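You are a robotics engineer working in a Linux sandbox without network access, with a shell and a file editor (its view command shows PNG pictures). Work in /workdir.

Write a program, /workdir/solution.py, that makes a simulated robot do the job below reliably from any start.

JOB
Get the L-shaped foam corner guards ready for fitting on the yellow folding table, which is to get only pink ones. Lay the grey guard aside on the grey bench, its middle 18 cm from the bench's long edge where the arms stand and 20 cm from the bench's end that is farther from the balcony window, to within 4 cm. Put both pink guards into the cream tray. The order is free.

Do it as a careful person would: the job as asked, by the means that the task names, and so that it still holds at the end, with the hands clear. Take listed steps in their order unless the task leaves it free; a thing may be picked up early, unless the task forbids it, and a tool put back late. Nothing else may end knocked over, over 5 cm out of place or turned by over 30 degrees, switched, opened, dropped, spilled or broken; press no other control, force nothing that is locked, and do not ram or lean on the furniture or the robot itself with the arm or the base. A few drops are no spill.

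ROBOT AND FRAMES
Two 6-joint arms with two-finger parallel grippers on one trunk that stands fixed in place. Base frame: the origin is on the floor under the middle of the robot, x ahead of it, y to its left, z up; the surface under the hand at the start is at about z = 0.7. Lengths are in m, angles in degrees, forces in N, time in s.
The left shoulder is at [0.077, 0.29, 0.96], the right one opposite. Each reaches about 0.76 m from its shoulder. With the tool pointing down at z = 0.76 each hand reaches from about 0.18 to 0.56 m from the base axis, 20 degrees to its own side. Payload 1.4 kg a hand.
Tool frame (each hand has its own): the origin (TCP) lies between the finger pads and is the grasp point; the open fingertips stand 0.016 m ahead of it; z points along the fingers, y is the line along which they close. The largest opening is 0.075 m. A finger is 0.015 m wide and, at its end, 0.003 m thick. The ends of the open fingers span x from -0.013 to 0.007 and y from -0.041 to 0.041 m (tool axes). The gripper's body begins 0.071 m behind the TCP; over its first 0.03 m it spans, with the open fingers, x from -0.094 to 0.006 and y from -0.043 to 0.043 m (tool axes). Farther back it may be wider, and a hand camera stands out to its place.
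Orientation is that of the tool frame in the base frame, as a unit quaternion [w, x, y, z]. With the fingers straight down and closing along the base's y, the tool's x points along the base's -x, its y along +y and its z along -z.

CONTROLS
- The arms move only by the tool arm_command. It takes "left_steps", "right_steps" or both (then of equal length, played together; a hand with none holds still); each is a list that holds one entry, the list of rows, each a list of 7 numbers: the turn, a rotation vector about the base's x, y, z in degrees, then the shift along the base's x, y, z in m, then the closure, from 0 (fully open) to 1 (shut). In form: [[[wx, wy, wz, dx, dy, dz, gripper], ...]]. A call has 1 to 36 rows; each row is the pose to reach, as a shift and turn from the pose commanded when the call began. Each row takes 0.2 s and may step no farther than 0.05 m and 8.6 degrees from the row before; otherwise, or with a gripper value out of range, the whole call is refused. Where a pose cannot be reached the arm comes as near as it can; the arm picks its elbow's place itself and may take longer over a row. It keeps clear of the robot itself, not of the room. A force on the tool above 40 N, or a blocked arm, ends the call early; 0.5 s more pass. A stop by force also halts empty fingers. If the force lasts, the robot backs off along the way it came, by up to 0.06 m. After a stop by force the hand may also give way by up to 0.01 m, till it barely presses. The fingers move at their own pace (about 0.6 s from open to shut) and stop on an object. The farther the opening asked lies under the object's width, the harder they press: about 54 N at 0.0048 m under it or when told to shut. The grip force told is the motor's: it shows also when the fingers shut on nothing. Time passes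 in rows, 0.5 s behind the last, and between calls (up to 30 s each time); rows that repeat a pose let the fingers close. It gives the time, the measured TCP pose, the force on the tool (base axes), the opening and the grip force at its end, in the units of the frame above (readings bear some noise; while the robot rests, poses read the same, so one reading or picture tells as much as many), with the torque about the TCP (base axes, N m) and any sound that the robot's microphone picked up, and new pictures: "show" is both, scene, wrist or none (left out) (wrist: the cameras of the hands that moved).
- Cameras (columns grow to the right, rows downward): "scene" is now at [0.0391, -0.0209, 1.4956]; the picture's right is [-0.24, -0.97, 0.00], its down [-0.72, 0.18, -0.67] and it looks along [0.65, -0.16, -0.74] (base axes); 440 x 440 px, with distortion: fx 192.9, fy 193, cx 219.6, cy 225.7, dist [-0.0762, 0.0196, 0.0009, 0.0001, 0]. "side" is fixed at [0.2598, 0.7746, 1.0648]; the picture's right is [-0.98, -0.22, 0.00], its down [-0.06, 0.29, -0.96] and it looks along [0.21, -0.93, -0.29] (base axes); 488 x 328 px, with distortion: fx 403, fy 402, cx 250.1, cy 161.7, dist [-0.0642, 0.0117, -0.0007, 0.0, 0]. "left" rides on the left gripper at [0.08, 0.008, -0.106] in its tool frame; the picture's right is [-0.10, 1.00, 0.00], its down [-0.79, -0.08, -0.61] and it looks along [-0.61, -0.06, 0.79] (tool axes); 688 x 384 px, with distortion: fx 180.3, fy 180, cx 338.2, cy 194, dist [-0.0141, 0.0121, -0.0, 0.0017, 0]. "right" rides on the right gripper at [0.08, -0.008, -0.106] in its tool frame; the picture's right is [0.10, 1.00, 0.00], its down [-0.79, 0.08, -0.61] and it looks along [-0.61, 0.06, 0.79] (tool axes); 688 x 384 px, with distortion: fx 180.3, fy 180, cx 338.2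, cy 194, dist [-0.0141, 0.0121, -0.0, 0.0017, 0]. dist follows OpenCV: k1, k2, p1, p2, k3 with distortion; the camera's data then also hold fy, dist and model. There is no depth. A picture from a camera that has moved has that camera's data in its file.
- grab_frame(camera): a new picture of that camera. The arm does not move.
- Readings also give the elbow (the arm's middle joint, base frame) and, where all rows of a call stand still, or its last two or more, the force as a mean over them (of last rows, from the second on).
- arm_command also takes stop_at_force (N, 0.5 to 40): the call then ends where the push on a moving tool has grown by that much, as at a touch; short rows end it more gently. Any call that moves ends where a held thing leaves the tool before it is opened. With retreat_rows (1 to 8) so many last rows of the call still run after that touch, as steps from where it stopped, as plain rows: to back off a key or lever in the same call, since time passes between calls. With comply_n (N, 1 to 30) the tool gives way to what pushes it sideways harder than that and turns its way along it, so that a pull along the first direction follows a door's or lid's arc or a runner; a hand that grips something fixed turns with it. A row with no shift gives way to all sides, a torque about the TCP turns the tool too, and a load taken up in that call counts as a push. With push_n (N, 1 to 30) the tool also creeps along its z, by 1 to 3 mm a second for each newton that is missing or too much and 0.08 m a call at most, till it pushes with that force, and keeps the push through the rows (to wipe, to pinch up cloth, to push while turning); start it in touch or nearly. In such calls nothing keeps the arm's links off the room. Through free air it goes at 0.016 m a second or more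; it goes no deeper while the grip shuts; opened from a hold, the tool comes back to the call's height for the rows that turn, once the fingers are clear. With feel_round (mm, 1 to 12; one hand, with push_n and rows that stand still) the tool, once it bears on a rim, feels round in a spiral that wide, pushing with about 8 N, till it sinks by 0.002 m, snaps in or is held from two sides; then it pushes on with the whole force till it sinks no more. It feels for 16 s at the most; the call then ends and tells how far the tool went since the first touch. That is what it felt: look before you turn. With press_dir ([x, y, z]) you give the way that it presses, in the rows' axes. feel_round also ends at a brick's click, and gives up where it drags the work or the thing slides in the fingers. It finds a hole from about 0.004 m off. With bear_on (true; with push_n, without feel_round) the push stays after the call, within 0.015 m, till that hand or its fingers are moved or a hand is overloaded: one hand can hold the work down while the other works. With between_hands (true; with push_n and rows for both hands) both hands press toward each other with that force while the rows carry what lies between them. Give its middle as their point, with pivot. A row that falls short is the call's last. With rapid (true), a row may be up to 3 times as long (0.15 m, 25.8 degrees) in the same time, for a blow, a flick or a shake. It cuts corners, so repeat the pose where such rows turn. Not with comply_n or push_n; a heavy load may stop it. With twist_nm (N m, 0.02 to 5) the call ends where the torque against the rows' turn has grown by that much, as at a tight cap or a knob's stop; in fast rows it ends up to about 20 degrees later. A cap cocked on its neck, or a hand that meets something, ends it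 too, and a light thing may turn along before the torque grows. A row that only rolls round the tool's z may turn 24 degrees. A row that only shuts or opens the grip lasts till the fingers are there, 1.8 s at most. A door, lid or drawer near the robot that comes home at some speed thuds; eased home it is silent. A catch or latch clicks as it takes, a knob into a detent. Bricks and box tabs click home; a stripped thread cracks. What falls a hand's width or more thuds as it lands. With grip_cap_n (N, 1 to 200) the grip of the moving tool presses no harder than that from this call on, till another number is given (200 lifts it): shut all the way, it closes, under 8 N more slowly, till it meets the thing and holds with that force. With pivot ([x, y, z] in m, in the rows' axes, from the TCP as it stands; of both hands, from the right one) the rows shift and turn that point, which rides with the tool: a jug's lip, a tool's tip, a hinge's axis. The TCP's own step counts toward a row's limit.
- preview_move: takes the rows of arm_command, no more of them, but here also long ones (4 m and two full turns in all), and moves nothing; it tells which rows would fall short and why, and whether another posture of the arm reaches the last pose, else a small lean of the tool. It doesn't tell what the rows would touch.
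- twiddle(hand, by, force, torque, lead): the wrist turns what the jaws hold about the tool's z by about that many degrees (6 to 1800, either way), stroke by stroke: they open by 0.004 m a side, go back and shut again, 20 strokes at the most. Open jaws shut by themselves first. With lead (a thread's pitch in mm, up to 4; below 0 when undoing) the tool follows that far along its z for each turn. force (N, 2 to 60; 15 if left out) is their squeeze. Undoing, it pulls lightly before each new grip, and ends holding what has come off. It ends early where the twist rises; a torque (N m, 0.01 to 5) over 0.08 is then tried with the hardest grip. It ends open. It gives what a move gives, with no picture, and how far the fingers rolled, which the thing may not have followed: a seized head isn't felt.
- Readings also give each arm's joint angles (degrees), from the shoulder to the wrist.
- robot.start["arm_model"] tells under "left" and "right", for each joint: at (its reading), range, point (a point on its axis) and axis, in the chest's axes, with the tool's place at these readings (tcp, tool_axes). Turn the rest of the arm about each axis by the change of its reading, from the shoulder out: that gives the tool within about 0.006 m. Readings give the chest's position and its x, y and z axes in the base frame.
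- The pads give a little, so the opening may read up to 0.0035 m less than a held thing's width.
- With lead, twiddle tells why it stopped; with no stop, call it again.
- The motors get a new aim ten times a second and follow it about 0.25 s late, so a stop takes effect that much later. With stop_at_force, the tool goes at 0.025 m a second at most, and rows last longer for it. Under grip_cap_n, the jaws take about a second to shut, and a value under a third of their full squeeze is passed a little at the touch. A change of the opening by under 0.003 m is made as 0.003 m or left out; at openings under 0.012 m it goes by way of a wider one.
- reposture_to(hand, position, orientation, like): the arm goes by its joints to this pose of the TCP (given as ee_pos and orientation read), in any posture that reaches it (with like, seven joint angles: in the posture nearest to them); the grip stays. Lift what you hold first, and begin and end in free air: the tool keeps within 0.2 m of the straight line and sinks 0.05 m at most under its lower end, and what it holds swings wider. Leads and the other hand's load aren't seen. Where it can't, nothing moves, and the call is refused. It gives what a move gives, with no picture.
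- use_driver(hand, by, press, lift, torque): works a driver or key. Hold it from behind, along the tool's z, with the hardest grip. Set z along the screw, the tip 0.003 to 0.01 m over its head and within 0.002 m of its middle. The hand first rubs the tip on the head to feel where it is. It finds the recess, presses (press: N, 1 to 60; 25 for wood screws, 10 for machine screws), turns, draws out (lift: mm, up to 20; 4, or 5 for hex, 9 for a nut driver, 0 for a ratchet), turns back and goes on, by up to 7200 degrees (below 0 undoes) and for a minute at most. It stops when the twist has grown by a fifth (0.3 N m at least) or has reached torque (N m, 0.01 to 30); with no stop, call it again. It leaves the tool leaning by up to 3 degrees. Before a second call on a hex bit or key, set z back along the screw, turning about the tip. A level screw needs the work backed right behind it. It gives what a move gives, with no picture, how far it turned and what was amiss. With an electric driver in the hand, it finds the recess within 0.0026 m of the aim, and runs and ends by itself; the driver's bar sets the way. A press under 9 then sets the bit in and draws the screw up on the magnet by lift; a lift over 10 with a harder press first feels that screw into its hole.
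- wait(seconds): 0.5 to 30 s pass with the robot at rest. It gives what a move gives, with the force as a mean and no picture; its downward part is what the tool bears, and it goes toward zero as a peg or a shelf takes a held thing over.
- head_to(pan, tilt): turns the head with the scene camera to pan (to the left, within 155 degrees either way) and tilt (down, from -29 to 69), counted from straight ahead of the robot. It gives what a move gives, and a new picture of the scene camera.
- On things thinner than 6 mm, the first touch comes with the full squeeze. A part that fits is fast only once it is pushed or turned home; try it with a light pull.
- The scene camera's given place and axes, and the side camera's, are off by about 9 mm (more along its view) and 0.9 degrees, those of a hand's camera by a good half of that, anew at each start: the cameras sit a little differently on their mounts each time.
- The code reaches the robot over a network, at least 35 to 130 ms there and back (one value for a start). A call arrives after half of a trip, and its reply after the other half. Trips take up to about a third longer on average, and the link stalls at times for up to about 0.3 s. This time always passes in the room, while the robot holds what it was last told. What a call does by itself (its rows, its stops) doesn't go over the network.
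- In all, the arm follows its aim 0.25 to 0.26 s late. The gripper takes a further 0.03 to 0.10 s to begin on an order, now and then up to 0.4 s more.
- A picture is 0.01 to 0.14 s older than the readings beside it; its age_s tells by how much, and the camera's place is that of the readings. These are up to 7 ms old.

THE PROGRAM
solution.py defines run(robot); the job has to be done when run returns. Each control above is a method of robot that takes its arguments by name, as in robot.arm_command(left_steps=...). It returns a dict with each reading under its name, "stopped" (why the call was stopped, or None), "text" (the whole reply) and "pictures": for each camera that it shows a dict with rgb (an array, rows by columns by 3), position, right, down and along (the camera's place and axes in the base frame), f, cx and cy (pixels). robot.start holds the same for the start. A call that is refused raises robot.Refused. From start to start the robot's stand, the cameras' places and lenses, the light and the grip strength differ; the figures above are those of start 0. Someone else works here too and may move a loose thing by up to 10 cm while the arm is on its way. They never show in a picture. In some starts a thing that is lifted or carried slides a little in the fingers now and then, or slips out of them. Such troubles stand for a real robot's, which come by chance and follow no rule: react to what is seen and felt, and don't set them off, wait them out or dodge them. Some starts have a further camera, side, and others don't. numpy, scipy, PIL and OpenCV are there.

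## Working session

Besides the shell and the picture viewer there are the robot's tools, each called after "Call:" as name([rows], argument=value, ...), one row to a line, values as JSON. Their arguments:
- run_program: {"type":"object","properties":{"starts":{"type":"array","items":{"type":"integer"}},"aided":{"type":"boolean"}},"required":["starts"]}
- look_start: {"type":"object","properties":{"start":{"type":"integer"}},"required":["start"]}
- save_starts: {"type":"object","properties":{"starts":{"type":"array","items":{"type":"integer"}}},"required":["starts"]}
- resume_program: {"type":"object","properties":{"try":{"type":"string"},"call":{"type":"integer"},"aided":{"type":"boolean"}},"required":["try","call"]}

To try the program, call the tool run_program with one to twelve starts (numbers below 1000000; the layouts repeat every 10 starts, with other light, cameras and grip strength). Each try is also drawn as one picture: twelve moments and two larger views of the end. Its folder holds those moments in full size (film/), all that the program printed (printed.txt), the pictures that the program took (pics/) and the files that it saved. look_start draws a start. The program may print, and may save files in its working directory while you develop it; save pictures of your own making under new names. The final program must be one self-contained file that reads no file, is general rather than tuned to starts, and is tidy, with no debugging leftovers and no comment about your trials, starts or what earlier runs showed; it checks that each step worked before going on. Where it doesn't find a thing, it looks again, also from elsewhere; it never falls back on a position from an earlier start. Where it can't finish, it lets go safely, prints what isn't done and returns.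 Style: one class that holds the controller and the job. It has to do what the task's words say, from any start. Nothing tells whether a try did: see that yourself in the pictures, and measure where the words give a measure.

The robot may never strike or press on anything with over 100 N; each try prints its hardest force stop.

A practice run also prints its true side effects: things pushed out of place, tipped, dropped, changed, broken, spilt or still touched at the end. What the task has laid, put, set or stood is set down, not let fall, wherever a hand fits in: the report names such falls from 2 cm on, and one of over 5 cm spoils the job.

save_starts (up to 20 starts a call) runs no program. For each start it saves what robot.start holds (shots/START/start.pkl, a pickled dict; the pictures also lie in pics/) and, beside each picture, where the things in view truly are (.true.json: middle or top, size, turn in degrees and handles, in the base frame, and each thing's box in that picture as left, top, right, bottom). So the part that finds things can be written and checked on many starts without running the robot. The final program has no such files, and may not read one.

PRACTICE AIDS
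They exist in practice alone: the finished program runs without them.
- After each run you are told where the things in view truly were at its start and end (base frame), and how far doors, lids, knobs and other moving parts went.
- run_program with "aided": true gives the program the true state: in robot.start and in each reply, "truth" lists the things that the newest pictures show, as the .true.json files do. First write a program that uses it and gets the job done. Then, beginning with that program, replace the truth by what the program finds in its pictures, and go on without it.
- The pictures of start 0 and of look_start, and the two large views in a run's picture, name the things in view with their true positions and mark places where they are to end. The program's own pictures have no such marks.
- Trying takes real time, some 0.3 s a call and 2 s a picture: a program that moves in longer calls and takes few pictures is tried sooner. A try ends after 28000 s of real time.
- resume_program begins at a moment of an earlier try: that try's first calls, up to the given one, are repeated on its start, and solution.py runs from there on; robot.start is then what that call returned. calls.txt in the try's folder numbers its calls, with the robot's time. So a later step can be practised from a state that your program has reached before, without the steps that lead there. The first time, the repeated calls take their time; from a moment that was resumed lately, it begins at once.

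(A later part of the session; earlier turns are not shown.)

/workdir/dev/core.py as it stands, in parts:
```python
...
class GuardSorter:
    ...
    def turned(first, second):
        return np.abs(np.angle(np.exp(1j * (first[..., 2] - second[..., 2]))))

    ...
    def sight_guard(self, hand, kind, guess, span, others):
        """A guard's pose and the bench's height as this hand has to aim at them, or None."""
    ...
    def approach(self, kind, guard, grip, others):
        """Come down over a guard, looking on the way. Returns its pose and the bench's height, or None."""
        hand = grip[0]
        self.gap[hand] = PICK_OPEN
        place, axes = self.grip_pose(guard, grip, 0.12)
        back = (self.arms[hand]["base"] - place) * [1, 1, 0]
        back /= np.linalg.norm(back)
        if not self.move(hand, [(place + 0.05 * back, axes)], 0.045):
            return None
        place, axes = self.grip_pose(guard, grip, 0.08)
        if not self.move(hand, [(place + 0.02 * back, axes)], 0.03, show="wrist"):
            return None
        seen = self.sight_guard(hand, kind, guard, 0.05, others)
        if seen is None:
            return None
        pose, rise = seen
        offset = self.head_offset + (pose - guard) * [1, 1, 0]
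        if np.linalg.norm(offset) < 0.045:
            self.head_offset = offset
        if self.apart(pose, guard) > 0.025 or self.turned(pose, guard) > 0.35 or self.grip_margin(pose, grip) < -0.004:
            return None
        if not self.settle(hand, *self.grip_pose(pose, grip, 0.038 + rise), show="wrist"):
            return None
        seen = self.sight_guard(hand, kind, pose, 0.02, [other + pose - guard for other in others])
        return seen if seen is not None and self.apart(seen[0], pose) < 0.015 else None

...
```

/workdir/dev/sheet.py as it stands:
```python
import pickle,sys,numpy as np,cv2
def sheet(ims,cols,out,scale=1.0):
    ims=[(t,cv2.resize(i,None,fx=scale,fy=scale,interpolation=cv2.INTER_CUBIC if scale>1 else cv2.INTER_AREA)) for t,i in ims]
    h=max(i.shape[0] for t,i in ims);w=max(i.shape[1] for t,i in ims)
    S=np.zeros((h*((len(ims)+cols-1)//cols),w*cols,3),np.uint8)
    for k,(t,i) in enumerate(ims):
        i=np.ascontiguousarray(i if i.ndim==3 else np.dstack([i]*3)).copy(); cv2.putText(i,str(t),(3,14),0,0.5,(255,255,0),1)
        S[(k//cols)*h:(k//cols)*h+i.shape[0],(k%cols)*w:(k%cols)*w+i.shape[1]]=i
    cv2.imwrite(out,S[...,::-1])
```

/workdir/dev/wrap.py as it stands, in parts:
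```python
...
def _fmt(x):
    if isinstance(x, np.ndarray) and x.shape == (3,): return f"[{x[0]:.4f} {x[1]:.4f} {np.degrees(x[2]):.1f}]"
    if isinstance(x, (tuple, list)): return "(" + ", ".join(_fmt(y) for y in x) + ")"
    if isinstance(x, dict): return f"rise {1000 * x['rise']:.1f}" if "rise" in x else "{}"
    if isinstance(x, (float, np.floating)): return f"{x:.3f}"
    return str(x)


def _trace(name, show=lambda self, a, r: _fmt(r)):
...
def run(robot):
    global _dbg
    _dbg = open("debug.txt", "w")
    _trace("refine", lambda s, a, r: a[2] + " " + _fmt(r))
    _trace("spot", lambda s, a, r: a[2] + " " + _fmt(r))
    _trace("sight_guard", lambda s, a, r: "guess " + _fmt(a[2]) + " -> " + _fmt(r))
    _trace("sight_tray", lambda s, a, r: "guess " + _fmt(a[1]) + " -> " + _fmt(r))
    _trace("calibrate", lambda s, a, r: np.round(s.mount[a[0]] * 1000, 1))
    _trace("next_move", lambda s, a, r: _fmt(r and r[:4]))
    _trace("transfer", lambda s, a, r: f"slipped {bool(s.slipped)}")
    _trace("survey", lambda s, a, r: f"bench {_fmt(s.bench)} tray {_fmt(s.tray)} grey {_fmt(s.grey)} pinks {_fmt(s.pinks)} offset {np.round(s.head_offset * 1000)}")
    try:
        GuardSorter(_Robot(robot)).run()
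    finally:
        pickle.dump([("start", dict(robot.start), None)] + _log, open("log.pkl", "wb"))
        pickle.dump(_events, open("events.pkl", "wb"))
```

```bash
cd /workdir && sed -n 270,450p dev/core.py
```

```text
        """Like fit, but from the likeliest of many changes, drawn ever closer round the best so far."""
        tone = np.log(cv2.GaussianBlur(view["rgb"], (0, 0), 1.0))
        points, tangents, mix, shade = (part[::2] if np.ndim(part) and len(part) > 3 else part for part in outline(pose))
        random = np.random.default_rng(0)
        best = np.zeros((1, 6))
        for scale, width in ((1, 6), (0.25, 5), (0.12, 4), (0.06, 3)):
            changes = np.vstack([best, best[random.integers(len(best), size=4000)] + scale * random.normal(size=(4000, 6)) * spread])
            pixels, ahead = (self.project(view, self.placed(view, pose, points + k * tangents, changes)) for k in (0, 1e-4))
            across = (ahead - pixels)[..., ::-1] * [-1, 1]
            across *= width / (np.linalg.norm(across, axis=2, keepdims=True) + 1e-9)
            step = self.sample(tone, pixels - across) - self.sample(tone, pixels + across)
            strength = np.minimum((np.maximum((step * mix).sum(2), 0) + shade * np.abs(step @ LIGHT)) / 0.25, 1)
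            seen = self.sample(view["seen"], pixels)
            score = (strength * seen).sum(1) / np.maximum(seen.sum(1), 0.4 * len(points))
            score -= 0.004 * ((changes / (np.asarray(spread) + 1e-7)) ** 2).sum(1)
            best = changes[np.argsort(-score)[:40]]
        return max((self.fit(view, pose, outline, spread, 8, change) for change in best[::8]), key=lambda fit: fit[0])

    def outline(self, view, shape, kind):
        return lambda pose: (*self.contour(view, shape, pose), *CONTRAST[kind])

    # The head camera

    def find_bench_corner(self, view, cell=0.004):
        """The bench's near right corner: the floor is yellower than its top, the cloth behind it lighter."""
        tone = np.log(cv2.GaussianBlur(view["rgb"], (0, 0), 0.8))
        yellow, light = tone @ YELLOW, tone @ LIGHT
        xs, ys, width = np.arange(0.1, 1.0, cell), np.arange(-0.95, 0.45, cell), int(round(BENCH[0] / cell))
        options = []
        for turn in np.radians(np.arange(-30, 31)):
            pixels = self.flat_pixels(view, [0, 0, turn], xs, ys[ys > -0.4][::3])
            tones, seen = self.sample(np.dstack([yellow, light]), pixels), self.sample(view["seen"], pixels) > 0.99
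            step = (tones[:, 3:] - tones[:, :-3]) * (seen[:, 3:] & seen[:, :-3])[..., None]
            near, far = np.clip(step / [-0.06, 0.3], -1, 1).mean(0).T
            score = ndimage.maximum_filter1d(near, 7)[:-width] + far[width:]
            options.append((score.max(), turn, score.argmax() + 2))
        _, turn, edge = max(options)
        pixels = self.flat_pixels(view, [0, 0, turn], xs[edge + 3:edge + width - 3], ys)
        lanes = np.array([lane.mean(1) for lane in np.array_split(self.sample(yellow, pixels), 8, axis=1)])
        steps = sum(ndimage.correlate1d(lanes, np.r_[np.ones(n), 0, -np.ones(n)] / n, axis=1, mode="nearest") for n in (5, 30))
        seen = ndimage.minimum_filter1d(self.sample(view["seen"], pixels).min(1), 61)
        end = (np.sort(steps, 0)[:2].mean(0) * seen).argmax()
        return np.r_[self.to_world([0, 0, turn], np.array([[xs[edge], ys[end]]]))[0], turn]

    @staticmethod
    def bench_outline(_pose):
        corners = np.array([[-1, 1, 0], [-1, -1, 0], [1, -1, 0], [1, 1, 0]]) * np.r_[BENCH / 2, 0]
        sides = zip(corners, np.roll(corners, -1, 0), (70, 35, 70, 20), (LIGHT, -3 * YELLOW, -LIGHT, -LIGHT))
        rows = [(start + share * (end - start), end - start, mix)
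                for start, end, count, mix in sides for share in np.linspace(0.04, 0.96, count)]
        return *(np.array(column) for column in zip(*rows)), 0

    def spot(self, view, shape, kind, frame, span, turns):
        """Search a whole region for a thing: how well it stands out, and its pose."""
        score, pose = self.search(view, shape, kind, frame, span, turns)
        quality, pose, _ = self.fit(view, pose, self.outline(view, shape, kind), (0.03, 0.03, 0.3, 0, 0, 0), 2)
        return min(score, quality + 0.15), pose

    def read_bench(self, picture):
        """Add what this picture shows to the things that are still missing."""
        view = self.make_view(picture, self.head_offset)
        corner = self.find_bench_corner(view)
        bench = np.r_[self.to_world(corner, BENCH[None] / 2)[0], corner[2]]
        quality, bench, view = self.fit(view, bench, self.bench_outline, (0.03, 0.03, 0.1, 0.012, 0.012, 0.012), 5)
        if quality < 0.6:
            return
        self.bench = bench if self.bench is None else self.bench
        view = self.add_features(view)
        dull, tray_shape = self.masked(view, ~view["pink"]), self.box_shape(TRAY, RIM)
        around = np.radians(np.arange(0, 360, 15))
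        if self.tray is None:
            score, tray = self.spot(dull, tray_shape, "tray", bench, (0.1, 0.5), np.radians(np.arange(-90, 90, 6)))
            if score < 0.55:
                return
            self.tray = tray
        while len(self.pinks) < 2:
            for pink in self.pinks:
                view = self.masked(view, ~self.silhouette(view, self.guard_shape, pink, 1))
            score, pink = self.spot(view, self.guard_shape, "pink", bench, BENCH / 2 + 0.02, around)
            if score < 0.45:
                break
            self.pinks.append(pink)
        if self.grey is None:
            inside = self.masked(dull, self.silhouette(view, tray_shape, self.tray, 0))
            outside = self.masked(dull, self.silhouette(view, self.box_shape(BENCH - 0.015, 0), bench, 0)
                                  & ~self.silhouette(view, tray_shape, self.tray, 2))
            score, grey = max(self.spot(inside, self.guard_shape, "grey in tray", self.tray, TRAY / 2 - 0.015, around),
                              self.spot(outside, self.guard_shape, "grey", bench, BENCH / 2, around), key=lambda found: found[0])
            self.grey = grey if score > 0.55 else None

    def survey(self):
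        """With both hands out of the way, find everything afresh, turning the head while something is missing."""
        for hand in self.arms:
            self.park(hand)
        self.bench = self.tray = self.grey = None
        self.pinks = []
        for pan, tilt in HEAD_VIEWS:
            self.reading = self.robot.head_to(pan=pan, tilt=tilt)
            self.read_bench(self.reading["pictures"]["scene"])
            if self.grey is not None and len(self.pinks) == 2:
                break

    # The hand cameras

    def calibrate(self, hand):
        """Find how the camera sits on the hand, from its own fingertips seen against the light cloth."""
        side = 1 if hand == "left" else -1
        self.gap[hand] = PICK_OPEN
        self.mount[hand] = np.zeros(3)
        for back, heading in ((0.05, 0.1), (0.02, -0.1)):
            place = np.array([self.bench[0] - back, side * 0.1, TOP + 0.2])
            self.move(hand, [(place, self.tool_axes(-side * heading, LEANS[-1]))], 0.045, show="wrist")
            place, axes = self.tool(hand)
            view = self.make_view(self.reading["pictures"][hand], 0)
            upright, origin = np.array([1, -1, -1]), (TOP + FINGERTIP[0, 2]) * UP
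            view.update(eye=(view["eye"] - place) @ axes * upright + origin, axes=(axes * upright).T @ view["axes"])
            shape = [finger * upright + origin - TOP * UP for finger in self.finger_pair(hand, FINGERTIP)]
            quality, pose, view = self.scan(view, np.zeros(3), self.outline(view, shape, "fingers"), (0.006, 0.006, 0, 0.007, 0, 0))
            if quality > 0.5:
                self.mount[hand] = -np.r_[pose[:2], view["rise"]] * upright
                return

    def finger_pair(self, hand, finger):
        finger = finger + [0, self.reading[hand + "_opening"] / 2, 0]
        return [finger, finger * [1, -1, 1]]

    def hand_view(self, hand):
        place, axes = self.tool(hand)
        view = dict(self.make_view(self.reading["pictures"][hand], axes @ self.mount[hand]), pivot=place)
        return self.masked(view, ~self.cover(view, [place + part @ axes.T for part in self.finger_pair(hand, FINGER) + [PALM]], 4))

    def sight_guard(self, hand, kind, guess, span, others):
        """A guard's pose and the bench's height as this hand has to aim at them, or None."""
        view = self.hand_view(hand)
        for other in others:
            view = self.masked(view, ~self.silhouette(view, self.guard_shape, other, 2))
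        if kind == "grey" and self.in_tray(guess):
            kind = "grey in tray"
        outline = self.outline(view, self.guard_shape, kind)
        quality, pose, view = self.scan(view, guess, outline, (span, span, 10 * span, 0.006, 0.04, 0.04))
        return (pose, view["rise"]) if quality > 0.6 else None

    def sight_tray(self, hand, guess, held):
        """The tray's pose as this hand has to aim at it while it holds a guard, or None."""
        view = self.hand_view(hand)
        lifted = self.tool(hand)[0][2] - TOP - GRIP_HEIGHT
        view = self.masked(view, ~self.silhouette(view, [part + lifted * UP for part in self.guard_shape], held, 8))
        box = self.box_shape(TRAY, RIM)[0]
        quality, pose, _ = self.scan(view, guess, self.outline(view, [box], "tray"), (0.01, 0.01, 0.04, 0.005, 0.04, 0.04))
        return pose if quality > 0.6 else None

    # Reach

    @staticmethod
    def arm_geometry(start, hand):
        model = start["arm_model"][hand]
        point, axis = np.array(model["point"]) + start["chest position"], np.array(model["axis"])
        wrist = point[5] + axis[5] * ((point[6] - point[5]) @ axis[5])
        fore, link = point[4] - point[3], wrist - point[4]
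        bend = np.arccos(fore @ link / np.linalg.norm(fore) / np.linalg.norm(link))
        return dict(
            base=np.r_[point[0, :2], point[1, 2]], shoulder=np.linalg.norm(point[1, :2] - point[0, :2]),
            upper=np.linalg.norm(point[3] - point[1]), fore=np.linalg.norm(fore), link=np.linalg.norm(link),
            wrist=np.array(model["tool_axes"]) @ (wrist - start["chest position"] - model["tcp"]),
            bend=bend + np.radians(model["range"][4][1] - model["at"][4]), roll=np.radians(model["range"][6][1]))

    @staticmethod
    def tool_axes(heading, lean):
        heading, lean = np.broadcast_arrays(heading, lean)
        ahead = np.stack([np.cos(heading), np.sin(heading), np.zeros(heading.shape)], -1)
        c, s = np.cos(lean)[..., None], np.sin(lean)[..., None]
        return np.stack([-c * ahead - s * UP, np.cross(UP, ahead), s * ahead - c * UP], -1)

    def grip_pose(self, pose, grip, lift=0):
        _, leg, flip, lean = grip
        xy = self.to_world(pose, (GRIP_AT * [1, leg])[None])[..., 0, :]
        place = np.concatenate([xy, np.full(xy.shape[:-1] + (1,), TOP + GRIP_HEIGHT + lift)], -1)
        return place, self.tool_axes(pose[..., 2] + leg * np.pi / 4 + flip * np.pi, lean)

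    def reach_margin(self, hand, place, axes):
        """How far, in metres or their like, the arm stays from its full stretch and its wrist's limits."""
```

```bash
cd /workdir && cat dev/t18.py; cat dev/t17.py
```

```text
from t17 import *
mounts=pickle.load(open('dev/mounts.pkl','rb'))
rng=np.random.default_rng(1); ims=[]; ims2=[]
for d,L in runs():
    r=R(); r.start=L[0][1]; j=G(r); n=d[14:]
    j.mount=mounts.get(n,{'left':np.zeros(3),'right':np.zeros(3)})
    S=[truth(r) for t,r,a in L if t=='survey']
    for k,c in enumerate(transfers(L)):
        T=c['T']; j.bench=T['bench']; j.tray=T['tray']; h=c['hand']
        if 'off' not in c: continue
        tcp=np.array(c['down'][h+'_ee_pos']); allg=T['pink']+[T['grey']]
        g=min(allg,key=lambda p:np.linalg.norm(p[:2]-tcp[:2])); kind='grey' if g is T['grey'] else 'pink'
        others=[o for o in allg if o is not g]; out=''; t0=time.time()
        for tag in ('hover','near'):
            j.reading=c[tag]; s=j.sight_guard(h,kind,g+rng.normal(0,1,3)*[0.012,0.012,0.1],0.018,others)
            out+=f' {last["r"][0]:.2f} {diff(last["r"][1],g)} {last["r"][2]["rise"]*1000:.0f} |'
        shift=(last['r'][1]-g)*[1,1,0]
        T2=S[k+1]; tcp=np.array(c['set'][h+'_ee_pos']); g2=min(T2['pink']+[T2['grey']],key=lambda p:np.linalg.norm(p[:2]-tcp[:2]))
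        if kind=='pink' and j.in_tray(g2):
            j.reading=c['over']; j.sight_tray(h,j.tray+shift+rng.normal(0,1,3)*[0.003,0.003,0.01],g2+shift); q,p,v=last['r']
            out+=f' TRAY {q:.2f} {diff(p,j.tray)} {v["rise"]*1000:.0f}'
            im=draw(j,v,last['shape'],p); im[~v['seen']]//=2; ims.append((f'{n} {h} {q:.2f}',im))
        j.reading=c['off']; j.tray=T2['tray']; s=j.sight_guard(h,kind,g2+rng.normal(0,1,3)*[0.008,0.008,0.15],0.018,[o for o in T2['pink']+[T2['grey']] if o is not g2]); q,p,v=last['r']
        out+=f' OFF {q:.2f} {diff(p,g2)} {v["rise"]*1000:.0f}'
        if kind=='grey': ims2.append((f'{n} {q:.2f}',draw(j,v,last['shape'],p)[20:260,200:480]))
        print(n,'*' if n in mounts else ' ',h[0],kind,out,round(time.time()-t0,1))
sheet(ims,4,'view/s.png',0.66); sheet(ims2,5,'view/s2.png',1.3)
from data import *
from core import *
from sheet import sheet
G=GuardSorter
def draw(j,v,shape,pose,img=None,col=(0,255,0)):
    if img is None: img=np.uint8((v['rgb']*1.3).clip(0,255)).copy()
    pts,_=j.contour(v,shape,pose)
    for p in j.project(v,j.stand(pose,pts)):
        if np.abs(p).max()<5000: cv2.circle(img,tuple(np.int32(p.round())),1,col,-1)
    return img
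last={}
inner=G.scan; inner2=G.outline
def scan(self,*a):
    r=inner(self,*a); last.update(r=r); return r
def outline(self,view,shape,kind):
    last.update(shape=shape,kind=kind); return inner2(self,view,shape,kind)
G.scan=scan; G.outline=outline
if __name__=='__main__':
  mounts={}
  for d,L in runs('runs/007*'):
    r=R(); r.start=L[0][1]; j=G(r); j.bench=truth(r.start)['bench']
    for t,rep,a in L[::-1]:
        if t=='cal':
            h=[h for h in ('left','right') if h in rep['pictures']][0]
            j.reading=rep; j.move=lambda *a,**k:True; j.calibrate(h); print(d[14:],h,(j.mount[h]*1000).round(1),round(last['r'][0],2),end=' | ')
    print(); mounts[d[14:]]=dict(j.mount)
  pickle.dump(mounts,open('dev/mounts.pkl','wb'))
  for d,L in runs('runs/005*'):
    r=R(); r.start=L[0][1]; j=G(r)
    for rep in [r for t,r,a in L if t=='survey']:
        T=truth(rep); j.bench=j.tray=j.grey=None; j.pinks=[]; t0=time.time(); j.read_bench(rep['pictures']['scene'])
        off=np.r_[(j.tray-T['tray'])[:2],0]
        print(d[14:],diff(j.tray,T['tray']),None if j.grey is None else diff(j.grey-off,T['grey']),[min((diff(p-off,t) for t in T['pink']),key=lambda e:np.hypot(*e[:2])) for p in j.pinks],round(time.time()-t0,1))
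```

```bash
cd /workdir && python3 - <<'EOF'
s=open('dev/core.py').read()
s=s.replace('self.sight_guard(hand, kind, guard, 0.05, others)','self.sight_guard(hand, kind, guard, 0.018, others)')
s=s.replace('self.sight_guard(hand, kind, pose, 0.02, [other','self.sight_guard(hand, kind, pose, 0.006, [other')
s=s.replace('self.turned(pose, guard) > 0.35','self.turned(pose, guard) > 0.6')
s=s.replace('def sight_guard(self, hand, kind, guess, span, others):','def sight_guard(self, hand, kind, guess, doubt, others):')
s=s.replace('(span, span, 10 * span, 0.006, 0.04, 0.04)','(doubt, doubt, 10 * doubt, 0.006, 0.04, 0.04)')
open('dev/core.py','w').write(s)
s=open('dev/wrap.py').read()
s=s.replace('''_trace("refine", lambda s, a, r: a[2] + " " + _fmt(r))''','''_trace("scan")''')
open('dev/wrap.py','w').write(s)
EOF
cat dev/core.py dev/wrap.py > solution.py; python3 -c "import ast;ast.parse(open('solution.py').read())"
```

```text
(no output)
```

Call:
run_program(starts=[0], aided=true)

```text
start 0: the program ran to its end; ended at 135 s after 59 calls; force stops 0; side effects: none; picture: runs/008_start0/film.png
truly, at the start (base frame, m): spare corner guard middle [0.512, -0.08, 0.719], turned -90.0 degrees; grey bench top [0.465, 0.105, 0.7], turned -90.0 degrees; corner guard middle [0.492, 0.12, 0.717], turned -90.0 degrees; guard tray middle [0.49, -0.08, 0.717], turned -90.0 degrees; corner guard middle [0.512, 0.28, 0.717], turned -90.0 degrees
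truly, at the end (base frame, m): spare corner guard middle [0.497, -0.303, 0.717], turned -93.0 degrees; grey bench top [0.465, 0.105, 0.7], turned -90.0 degrees; corner guard middle [0.459, -0.03, 0.719], turned -142.0 degrees; guard tray middle [0.49, -0.08, 0.717], turned -90.0 degrees; corner guard middle [0.514, -0.103, 0.719], turned -91.0 degrees
truly, parts that move: spray bottle trigger turns from 0 (shut) to 20 (open) degrees: -0 at the start, -0 to -0 on the way, -0 at the end; inner table legs turns from 0 (shut) to 60 (open) degrees: -0 at the start, -0 to -0 on the way, -0 at the end
Done: the grey guard lies aside and both pink guards are in the tray.
```

View /workdir/runs/008_start0/film.png

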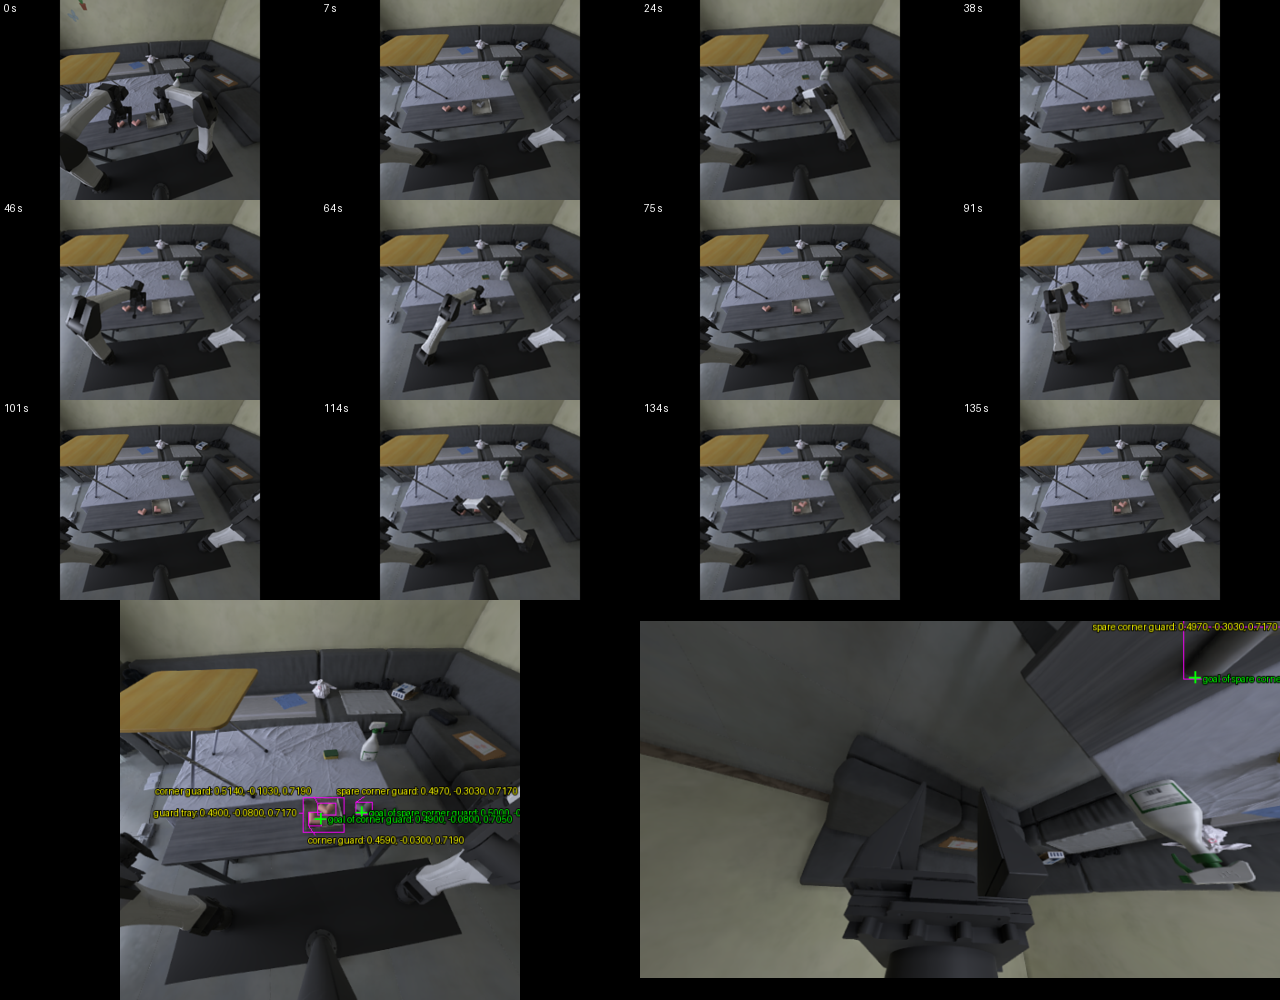

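```bash
cd /workdir && cut -c1-200 runs/008_start0/debug.txt
```

```text
  1    2.8 park/survey           left   [0.2173 0.5493 0.9491] [-1.8, -4.6, -1.9] 0.075 0.0 
  2    5.5 park/survey           right  [ 0.2171 -0.547   0.9476] [-2.3, 2.2, -1.5] 0.075 0.1 
  3    6.7 head_to {'pan': -8, 'tilt': 55}
      truth spare corner guard [0.512, -0.08, 0.719] 0.0 90
      truth corner guard [0.492, 0.12, 0.717] 0.0 90
      truth guard tray [0.49, -0.08, 0.717] 0.0 0
      truth corner guard [0.512, 0.28, 0.717] 0.0 90
      > spot tray (0.709, [0.5124 -0.0891 -1.1])
      > spot pink (0.723, [0.5413 0.2741 0.9])
      > spot pink (0.721, [0.5185 0.1121 -0.2])
      > spot grey in tray (0.725, [0.5373 -0.0892 0.7])
      > spot grey (0.394, [0.6107 -0.2375 179.2])
      > survey bench [0.4896 0.0969 -0.6] tray [0.5124 -0.0891 -1.1] grey [0.5373 -0.0892 0.7] pinks ([0.5413 0.2741 0.9], [0.5185 0.1121 -0.2]) offset [0. 0. 0.]
      > next_move (grey, [0.5373 -0.0892 0.7], (right, 1, 0, 0.436), [0.5203 -0.3084 -0.6])
  4   11.9 calibrate/transfer    right  [ 0.4352 -0.1005  0.898 ] [-5.2, -2.9, -0.1] 0.066 0.1 
      > scan (0.623, [-0.0034 0.0021 -0.0], rise 1.1)
      > calibrate [3.4 2.1 1.1]
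  5   14.3 approach/transfer     right  [ 0.5014 -0.084   0.8463] [-1.9, -0.8, -0.2] 0.066 0.2 
  6   15.4 approach/transfer     right  [ 0.5252 -0.0734  0.8055] [-5.5, -2.8, 1.0] 0.066 0.0 
      > scan (0.773, [0.5160 -0.0887 4.5], rise -3.1)
      > sight_guard guess [0.5373 -0.0892 0.7] -> ([0.5160 -0.0887 4.5], -0.003)
  7   17.4 approach/transfer     right  [ 0.5291 -0.0641  0.758 ] [-5.0, -1.3, 0.8] 0.066 0.0 
      > scan (0.812, [0.5148 -0.0852 4.8], rise -2.1)
      > sight_guard guess [0.5160 -0.0887 4.5] -> ([0.5148 -0.0852 4.8], -0.002)
  8   19.1 pick/transfer         right  [ 0.527  -0.0578  0.7235] [-2.0, -1.2, 2.5] 0.066 0.0 
  9   20.0 pick/transfer         right  [ 0.5214 -0.059   0.7175] [1.9, -0.3, 1.3] 0.066 0.1 
 10   24.0 set_gap/pick          right  [ 0.5209 -0.0584  0.7161] [3.6, 1.5, -0.2] 0.0282 4.8 
 11   25.9 carry/transfer        right  [ 0.5218 -0.0605  0.7774] [1.7, 1.7, -1.8] 0.0258 4.5 
 12   28.4 carry/transfer        right  [ 0.5101 -0.2808  0.7791] [3.3, 0.2, -0.8] 0.0248 6.2 
 13   29.6 lower/transfer        right  [ 0.512  -0.2796  0.7722] [0.5, -0.3, 1.8] 0.0248 5.5 
 14   31.2 lower/transfer        right  [ 0.5066 -0.2794  0.7179] [-1.1, 0.0, 1.8] 0.0248 5.5 
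 15   32.5 set_gap/let_go        right  [ 0.5065 -0.2794  0.7178] [0.4, 0.0, 1.3] 0.0459 0.0 
 16   34.1 raise_hand/let_go     right  [ 0.5003 -0.2794  0.7763] [0.0, 0.1, -2.0] 0.0459 0.0 
      > transfer slipped False
 17   38.3 park/survey           right  [ 0.2196 -0.5482  0.9504] [-0.6, 2.1, -1.5] 0.0459 0.1 
 18   39.3 head_to {'pan': -8, 'tilt': 55}
      truth spare corner guard [0.497, -0.303, 0.717] -3.0 90
      truth corner guard [0.492, 0.12, 0.717] 0.0 90
      truth guard tray [0.49, -0.08, 0.717] 0.0 0
      truth corner guard [0.512, 0.28, 0.717] 0.0 90
      > spot tray (0.814, [0.4910 -0.0883 -1.0])
      > spot pink (0.727, [0.5190 0.2736 -0.1])
      > spot pink (0.726, [0.4989 0.1136 0.9])
      > spot grey in tray (0.284, [0.4288 -0.0154 307.3])
      > spot grey (0.660, [0.5003 -0.3067 15.1])
      > survey bench [0.4681 0.0968 -0.6] tray [0.4910 -0.0883 -1.0] grey [0.5003 -0.3067 15.1] pinks ([0.5190 0.2736 -0.1], [0.4989 0.1136 0.9]) offset [-21.   1.   0.]
      > next_move (pink, [0.4989 0.1136 0.9], (left, -1, 0, 0.436), [0.4619 -0.0377 314.0])
 19   46.4 calibrate/transfer    left   [0.4168 0.0982 0.9024] [-3.5, 3.1, -1.4] 0.066 0.1 
      > scan (0.703, [-0.0026 -0.0034 0.0], rise 8.7)
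      > calibrate [ 2.6 -3.4  8.7]
 20   48.8 approach/transfer     left   [0.4654 0.1089 0.8449] [-4.3, 2.1, -0.4] 0.066 0.1 
 21   50.0 approach/transfer     left   [0.4895 0.0973 0.8055] [-5.2, 1.7, 1.5] 0.066 0.1 
      > scan (0.731, [0.4966 0.1116 0.6], rise 7.5)
      > sight_guard guess [0.4989 0.1136 0.9] -> ([0.4966 0.1116 0.6], 0.008)
 22   51.7 approach/transfer     left   [0.5082 0.088  0.768 ] [-3.7, 2.7, 1.2] 0.066 0.1 
      > scan (0.786, [0.4938 0.1111 -0.2], rise 6.0)
      > sight_guard guess [0.4966 0.1116 0.6] -> ([0.4938 0.1111 -0.2], 0.006)
 23   53.4 pick/transfer         left   [0.5094 0.0848 0.7318] [0.8, 0.2, 2.7] 0.066 0.0 
 24   54.4 pick/transfer         left   [0.5033 0.086  0.7249] [-1.7, 1.2, 1.5] 0.066 0.0 
 25   58.5 set_gap/pick          left   [0.5032 0.0856 0.7249] [0.6, 0.7, 2.1] 0.027 4.2 
 26   60.3 carry/transfer        left   [0.5001 0.089  0.7858] [-0.1, -0.4, -1.3] 0.025 4.9 
 27   62.5 carry/transfer        left   [ 0.4468 -0.0642  0.7951] [-6.7, 4.0, 0.5] 0.0248 5.4 
      > scan (1.000, [0.4896 -0.0912 0.8], rise 6.3)
      > sight_tray guess [0.4859 -0.0908 -1.0] -> [0.4896 -0.0912 0.8]
 28   63.9 lower/transfer        left   [ 0.4499 -0.0683  0.7704] [-7.0, 5.5, 0.6] 0.0248 5.2 
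 29   65.3 lower/transfer        left   [ 0.4506 -0.0695  0.7317] [-0.3, 1.0, 1.8] 0.0248 5.5 
 30   66.7 set_gap/let_go        left   [ 0.45   -0.0688  0.7297] [0.4, 0.4, 2.2] 0.0459 0.0 
 31   68.2 raise_hand/let_go     left   [ 0.4453 -0.0637  0.7832] [-1.5, -0.1, -2.5] 0.0459 0.2 
      > transfer slipped False
 32   73.6 park/survey           left   [0.2199 0.5478 0.9512] [-2.0, -4.4, -2.7] 0.0459 0.1 
 33   74.7 head_to {'pan': -8, 'tilt': 55}
      truth spare corner guard [0.497, -0.303, 0.717] -3.0 90
      truth corner guard [0.459, -0.03, 0.719] -52.0 90
      truth guard tray [0.49, -0.08, 0.717] 0.0 0
      truth corner guard [0.512, 0.28, 0.717] 0.0 90
      > spot tray (0.787, [0.4886 -0.0905 -0.8])
      > spot pink (0.728, [0.5188 0.2730 2.4])
      > spot pink (0.677, [0.4606 -0.0407 311.0])
      > spot grey in tray (0.273, [0.4407 -0.1624 41.9])
      > spot grey (0.658, [0.5028 -0.3066 3.5])
      > survey bench [0.4657 0.0951 -0.6] tray [0.4886 -0.0905 -0.8] grey [0.5028 -0.3066 3.5] pinks ([0.5188 0.2730 2.4], [0.4606 -0.0407 311.0]) offset [-24.  -1.   0.]
      > next_move (pink, [0.5188 0.2730 2.4], (left, 1, 0, 0.175), [0.4207 0.0956 -0.6])
 34   80.3 approach/transfer     left   [0.4748 0.2978 0.8453] [-6.6, 0.7, -1.0] 0.066 0.0 
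 35   81.4 approach/transfer     left   [0.5066 0.298  0.8065] [-6.1, 0.3, -0.1] 0.066 0.0 
      > scan (0.726, [0.5198 0.2789 1.6], rise 2.9)
      > sight_guard guess [0.5188 0.2730 2.4] -> ([0.5198 0.2789 1.6], 0.003)
 36   83.3 approach/transfer     left   [0.5301 0.3041 0.7624] [-6.8, -0.4, 1.7] 0.066 0.1 
      > scan (0.738, [0.5177 0.2801 1.9], rise 1.4)
      > sight_guard guess [0.5198 0.2789 1.6] -> ([0.5177 0.2801 1.9], 0.001)
 37   85.0 pick/transfer         left   [0.5342 0.3046 0.7279] [0.3, -0.5, 2.6] 0.066 0.1 
 38   86.0 pick/transfer         left   [0.5278 0.3049 0.7192] [4.9, 0.8, 1.4] 0.066 0.1 
 39   90.0 set_gap/pick          left   [0.5254 0.3044 0.7185] [-7.0, -0.3, 2.6] 0.0281 8.6 
 40   91.4 carry/transfer        left   [0.5252 0.3044 0.7808] [0.3, 0.7, -1.8] 0.0262 5.0 
 41   95.2 carry/transfer        left   [0.4266 0.1289 0.7848] [0.0, -0.5, 0.0] 0.0 0.0 stopped in row 10 (left hand): the held thing left the tool; the commanded pose is now the measured one
     TEXT ['stopped in row 10 (left hand): the held thing left the tool; the commanded pose is now the measured one']
 42   96.6 set_gap/let_go        left   [0.4267 0.1289 0.7848] [1.6, -1.2, -0.3] 0.0464 0.1 
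      > transfer slipped True
 43   99.9 park/survey           left   [0.2199 0.5504 0.947 ] [-3.1, -4.6, -3.5] 0.0464 0.0 
 44  101.0 head_to {'pan': -8, 'tilt': 55}
      truth spare corner guard [0.497, -0.303, 0.717] -3.0 90
      truth corner guard [0.459, -0.03, 0.719] -52.0 90
      truth guard tray [0.49, -0.08, 0.717] 0.0 0
      truth corner guard [0.452, 0.116, 0.717] 11.0 90
      > spot tray (0.782, [0.4901 -0.0844 -0.6])
      > spot pink (0.743, [0.4560 0.1139 11.6])
      > spot pink (0.675, [0.4614 -0.0347 310.8])
      > spot grey in tray (0.275, [0.4226 -0.1638 49.8])
      > spot grey (0.659, [0.4972 -0.3071 -4.5])
      > survey bench [0.4670 0.1014 -0.6] tray [0.4901 -0.0844 -0.6] grey [0.4972 -0.3071 -4.5] pinks ([0.4560 0.1139 11.6], [0.4614 -0.0347 310.8]) offset [-23.   5.   0.]
      > next_move (pink, [0.4560 0.1139 11.6], (right, 1, 0, 0.524), [0.5149 -0.1046 -0.6])
 45  107.8 approach/transfer     right  [0.4286 0.1023 0.8488] [-3.9, -3.9, 0.2] 0.066 0.2 
 46  109.0 approach/transfer     right  [0.4475 0.1234 0.8067] [-4.9, -5.0, 0.9] 0.066 0.1 
      > scan (0.729, [0.4578 0.1083 16.4], rise -3.6)
      > sight_guard guess [0.4560 0.1139 11.6] -> ([0.4578 0.1083 16.4], -0.004)
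 47  111.0 approach/transfer     right  [0.4597 0.1391 0.7581] [-5.4, -5.1, 1.0] 0.066 0.1 
      > scan (0.708, [0.4606 0.1075 15.7], rise -3.0)
      > sight_guard guess [0.4578 0.1083 16.4] -> ([0.4606 0.1075 15.7], -0.003)
 48  112.7 pick/transfer         right  [0.4677 0.137  0.7239] [3.8, 4.4, -0.1] 0.066 0.0 
 49  113.6 pick/transfer         right  [0.4646 0.1338 0.7142] [1.9, 3.6, 0.9] 0.066 0.0 
 50  117.7 set_gap/pick          right  [0.4661 0.1331 0.7139] [2.3, 1.7, 0.3] 0.0284 4.5 
 51  119.8 carry/transfer        right  [0.4632 0.1312 0.7727] [1.1, 0.9, -2.6] 0.0264 5.9 
 52  122.5 carry/transfer        right  [ 0.5275 -0.0883  0.7787] [5.5, 1.5, -1.6] 0.0262 5.1 
      > scan (0.927, [0.4929 -0.0871 3.8], rise -7.3)
      > sight_tray guess [0.4947 -0.0908 -0.6] -> [0.4929 -0.0871 3.8]
 53  124.0 lower/transfer        right  [ 0.5318 -0.0796  0.7687] [-2.2, -1.8, 1.8] 0.0262 5.2 
 54  125.5 lower/transfer        right  [ 0.5311 -0.0782  0.7231] [-0.6, 0.3, 1.8] 0.0262 5.0 
 55  126.5 lower/transfer        right  [ 0.5274 -0.0797  0.7181] [1.2, 0.0, 1.9] 0.0262 5.1 
 56  127.9 set_gap/let_go        right  [ 0.5272 -0.0796  0.7176] [-2.1, -1.8, 1.5] 0.0462 0.0 
 57  129.5 raise_hand/let_go     right  [ 0.5204 -0.0821  0.7723] [-0.2, -0.2, -2.5] 0.0462 0.0 
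      > transfer slipped False
 58  133.6 park/survey           right  [ 0.2196 -0.5472  0.9501] [-1.5, 3.6, -1.7] 0.0462 0.1 
 59  134.7 head_to {'pan': -8, 'tilt': 55}
      truth spare corner guard [0.497, -0.303, 0.717] -3.0 90
      truth corner guard [0.459, -0.03, 0.719] -52.0 90
      truth guard tray [0.49, -0.08, 0.717] 0.0 0
      truth corner guard [0.514, -0.103, 0.719] -1.0 90
      > spot tray (0.750, [0.4917 -0.0904 -0.9])
      > spot pink (0.663, [0.4643 -0.0409 311.4])
      > spot pink (0.644, [0.5198 -0.1144 -0.6])
      > spot grey in tray (0.318, [0.4368 -0.1829 44.5])
      > spot grey (0.658, [0.5011 -0.3087 16.0])
      > survey bench [0.4689 0.0944 -0.6] tray [0.4917 -0.0904 -0.9] grey [0.5011 -0.3087 16.0] pinks ([0.4643 -0.0409 311.4], [0.5198 -0.1144 -0.6]) offset [-21.  -1.   0.]
      > next_move None
```

```bash
cd /workdir && ls runs/008_start0 runs/008_start0/film runs/008_start0/pics | head -80; cat runs/008_start0/printed.txt; sed -n 36,45p runs/008_start0/calls.txt | cut -c1-250
```

```text
runs/008_start0:
calls.txt
debug.txt
events.pkl
film
film.png
log.pkl
pics
printed.txt
solution.py

runs/008_start0/film:
00_0s.png
01_7s.png
02_24s.png
03_38s.png
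04_46s.png
05_64s.png
06_75s.png
07_91s.png
08_101s.png
09_114s.png
10_134s.png
11_135s.png

runs/008_start0/pics:
000_left.json
000_left.png
000_right.json
000_right.png
000_scene.json
000_scene.png
000_side.json
000_side.png
004_scene.json
004_scene.png
005_right.json
005_right.png
008_right.json
008_right.png
009_right.json
009_right.png
024_scene.json
024_scene.png
025_left.json
025_left.png
028_left.json
028_left.png
029_left.json
029_left.png
036_left.json
036_left.png
044_scene.json
044_scene.png
047_left.json
047_left.png
048_left.json
048_left.png
059_scene.json
059_scene.png
062_right.json
062_right.png
063_right.json
063_right.png
070_right.json
070_right.png
079_scene.json
079_scene.png
Done: the grey guard lies aside and both pink guards are in the tray.
36 83.3 s arm_command
37 85.0 s arm_command
38 86.0 s arm_command
39 90.0 s arm_command
40 91.4 s arm_command
41 95.2 s arm_command
42 96.6 s arm_command
43 99.9 s arm_command
44 101.0 s head_to
45 107.8 s arm_command
```

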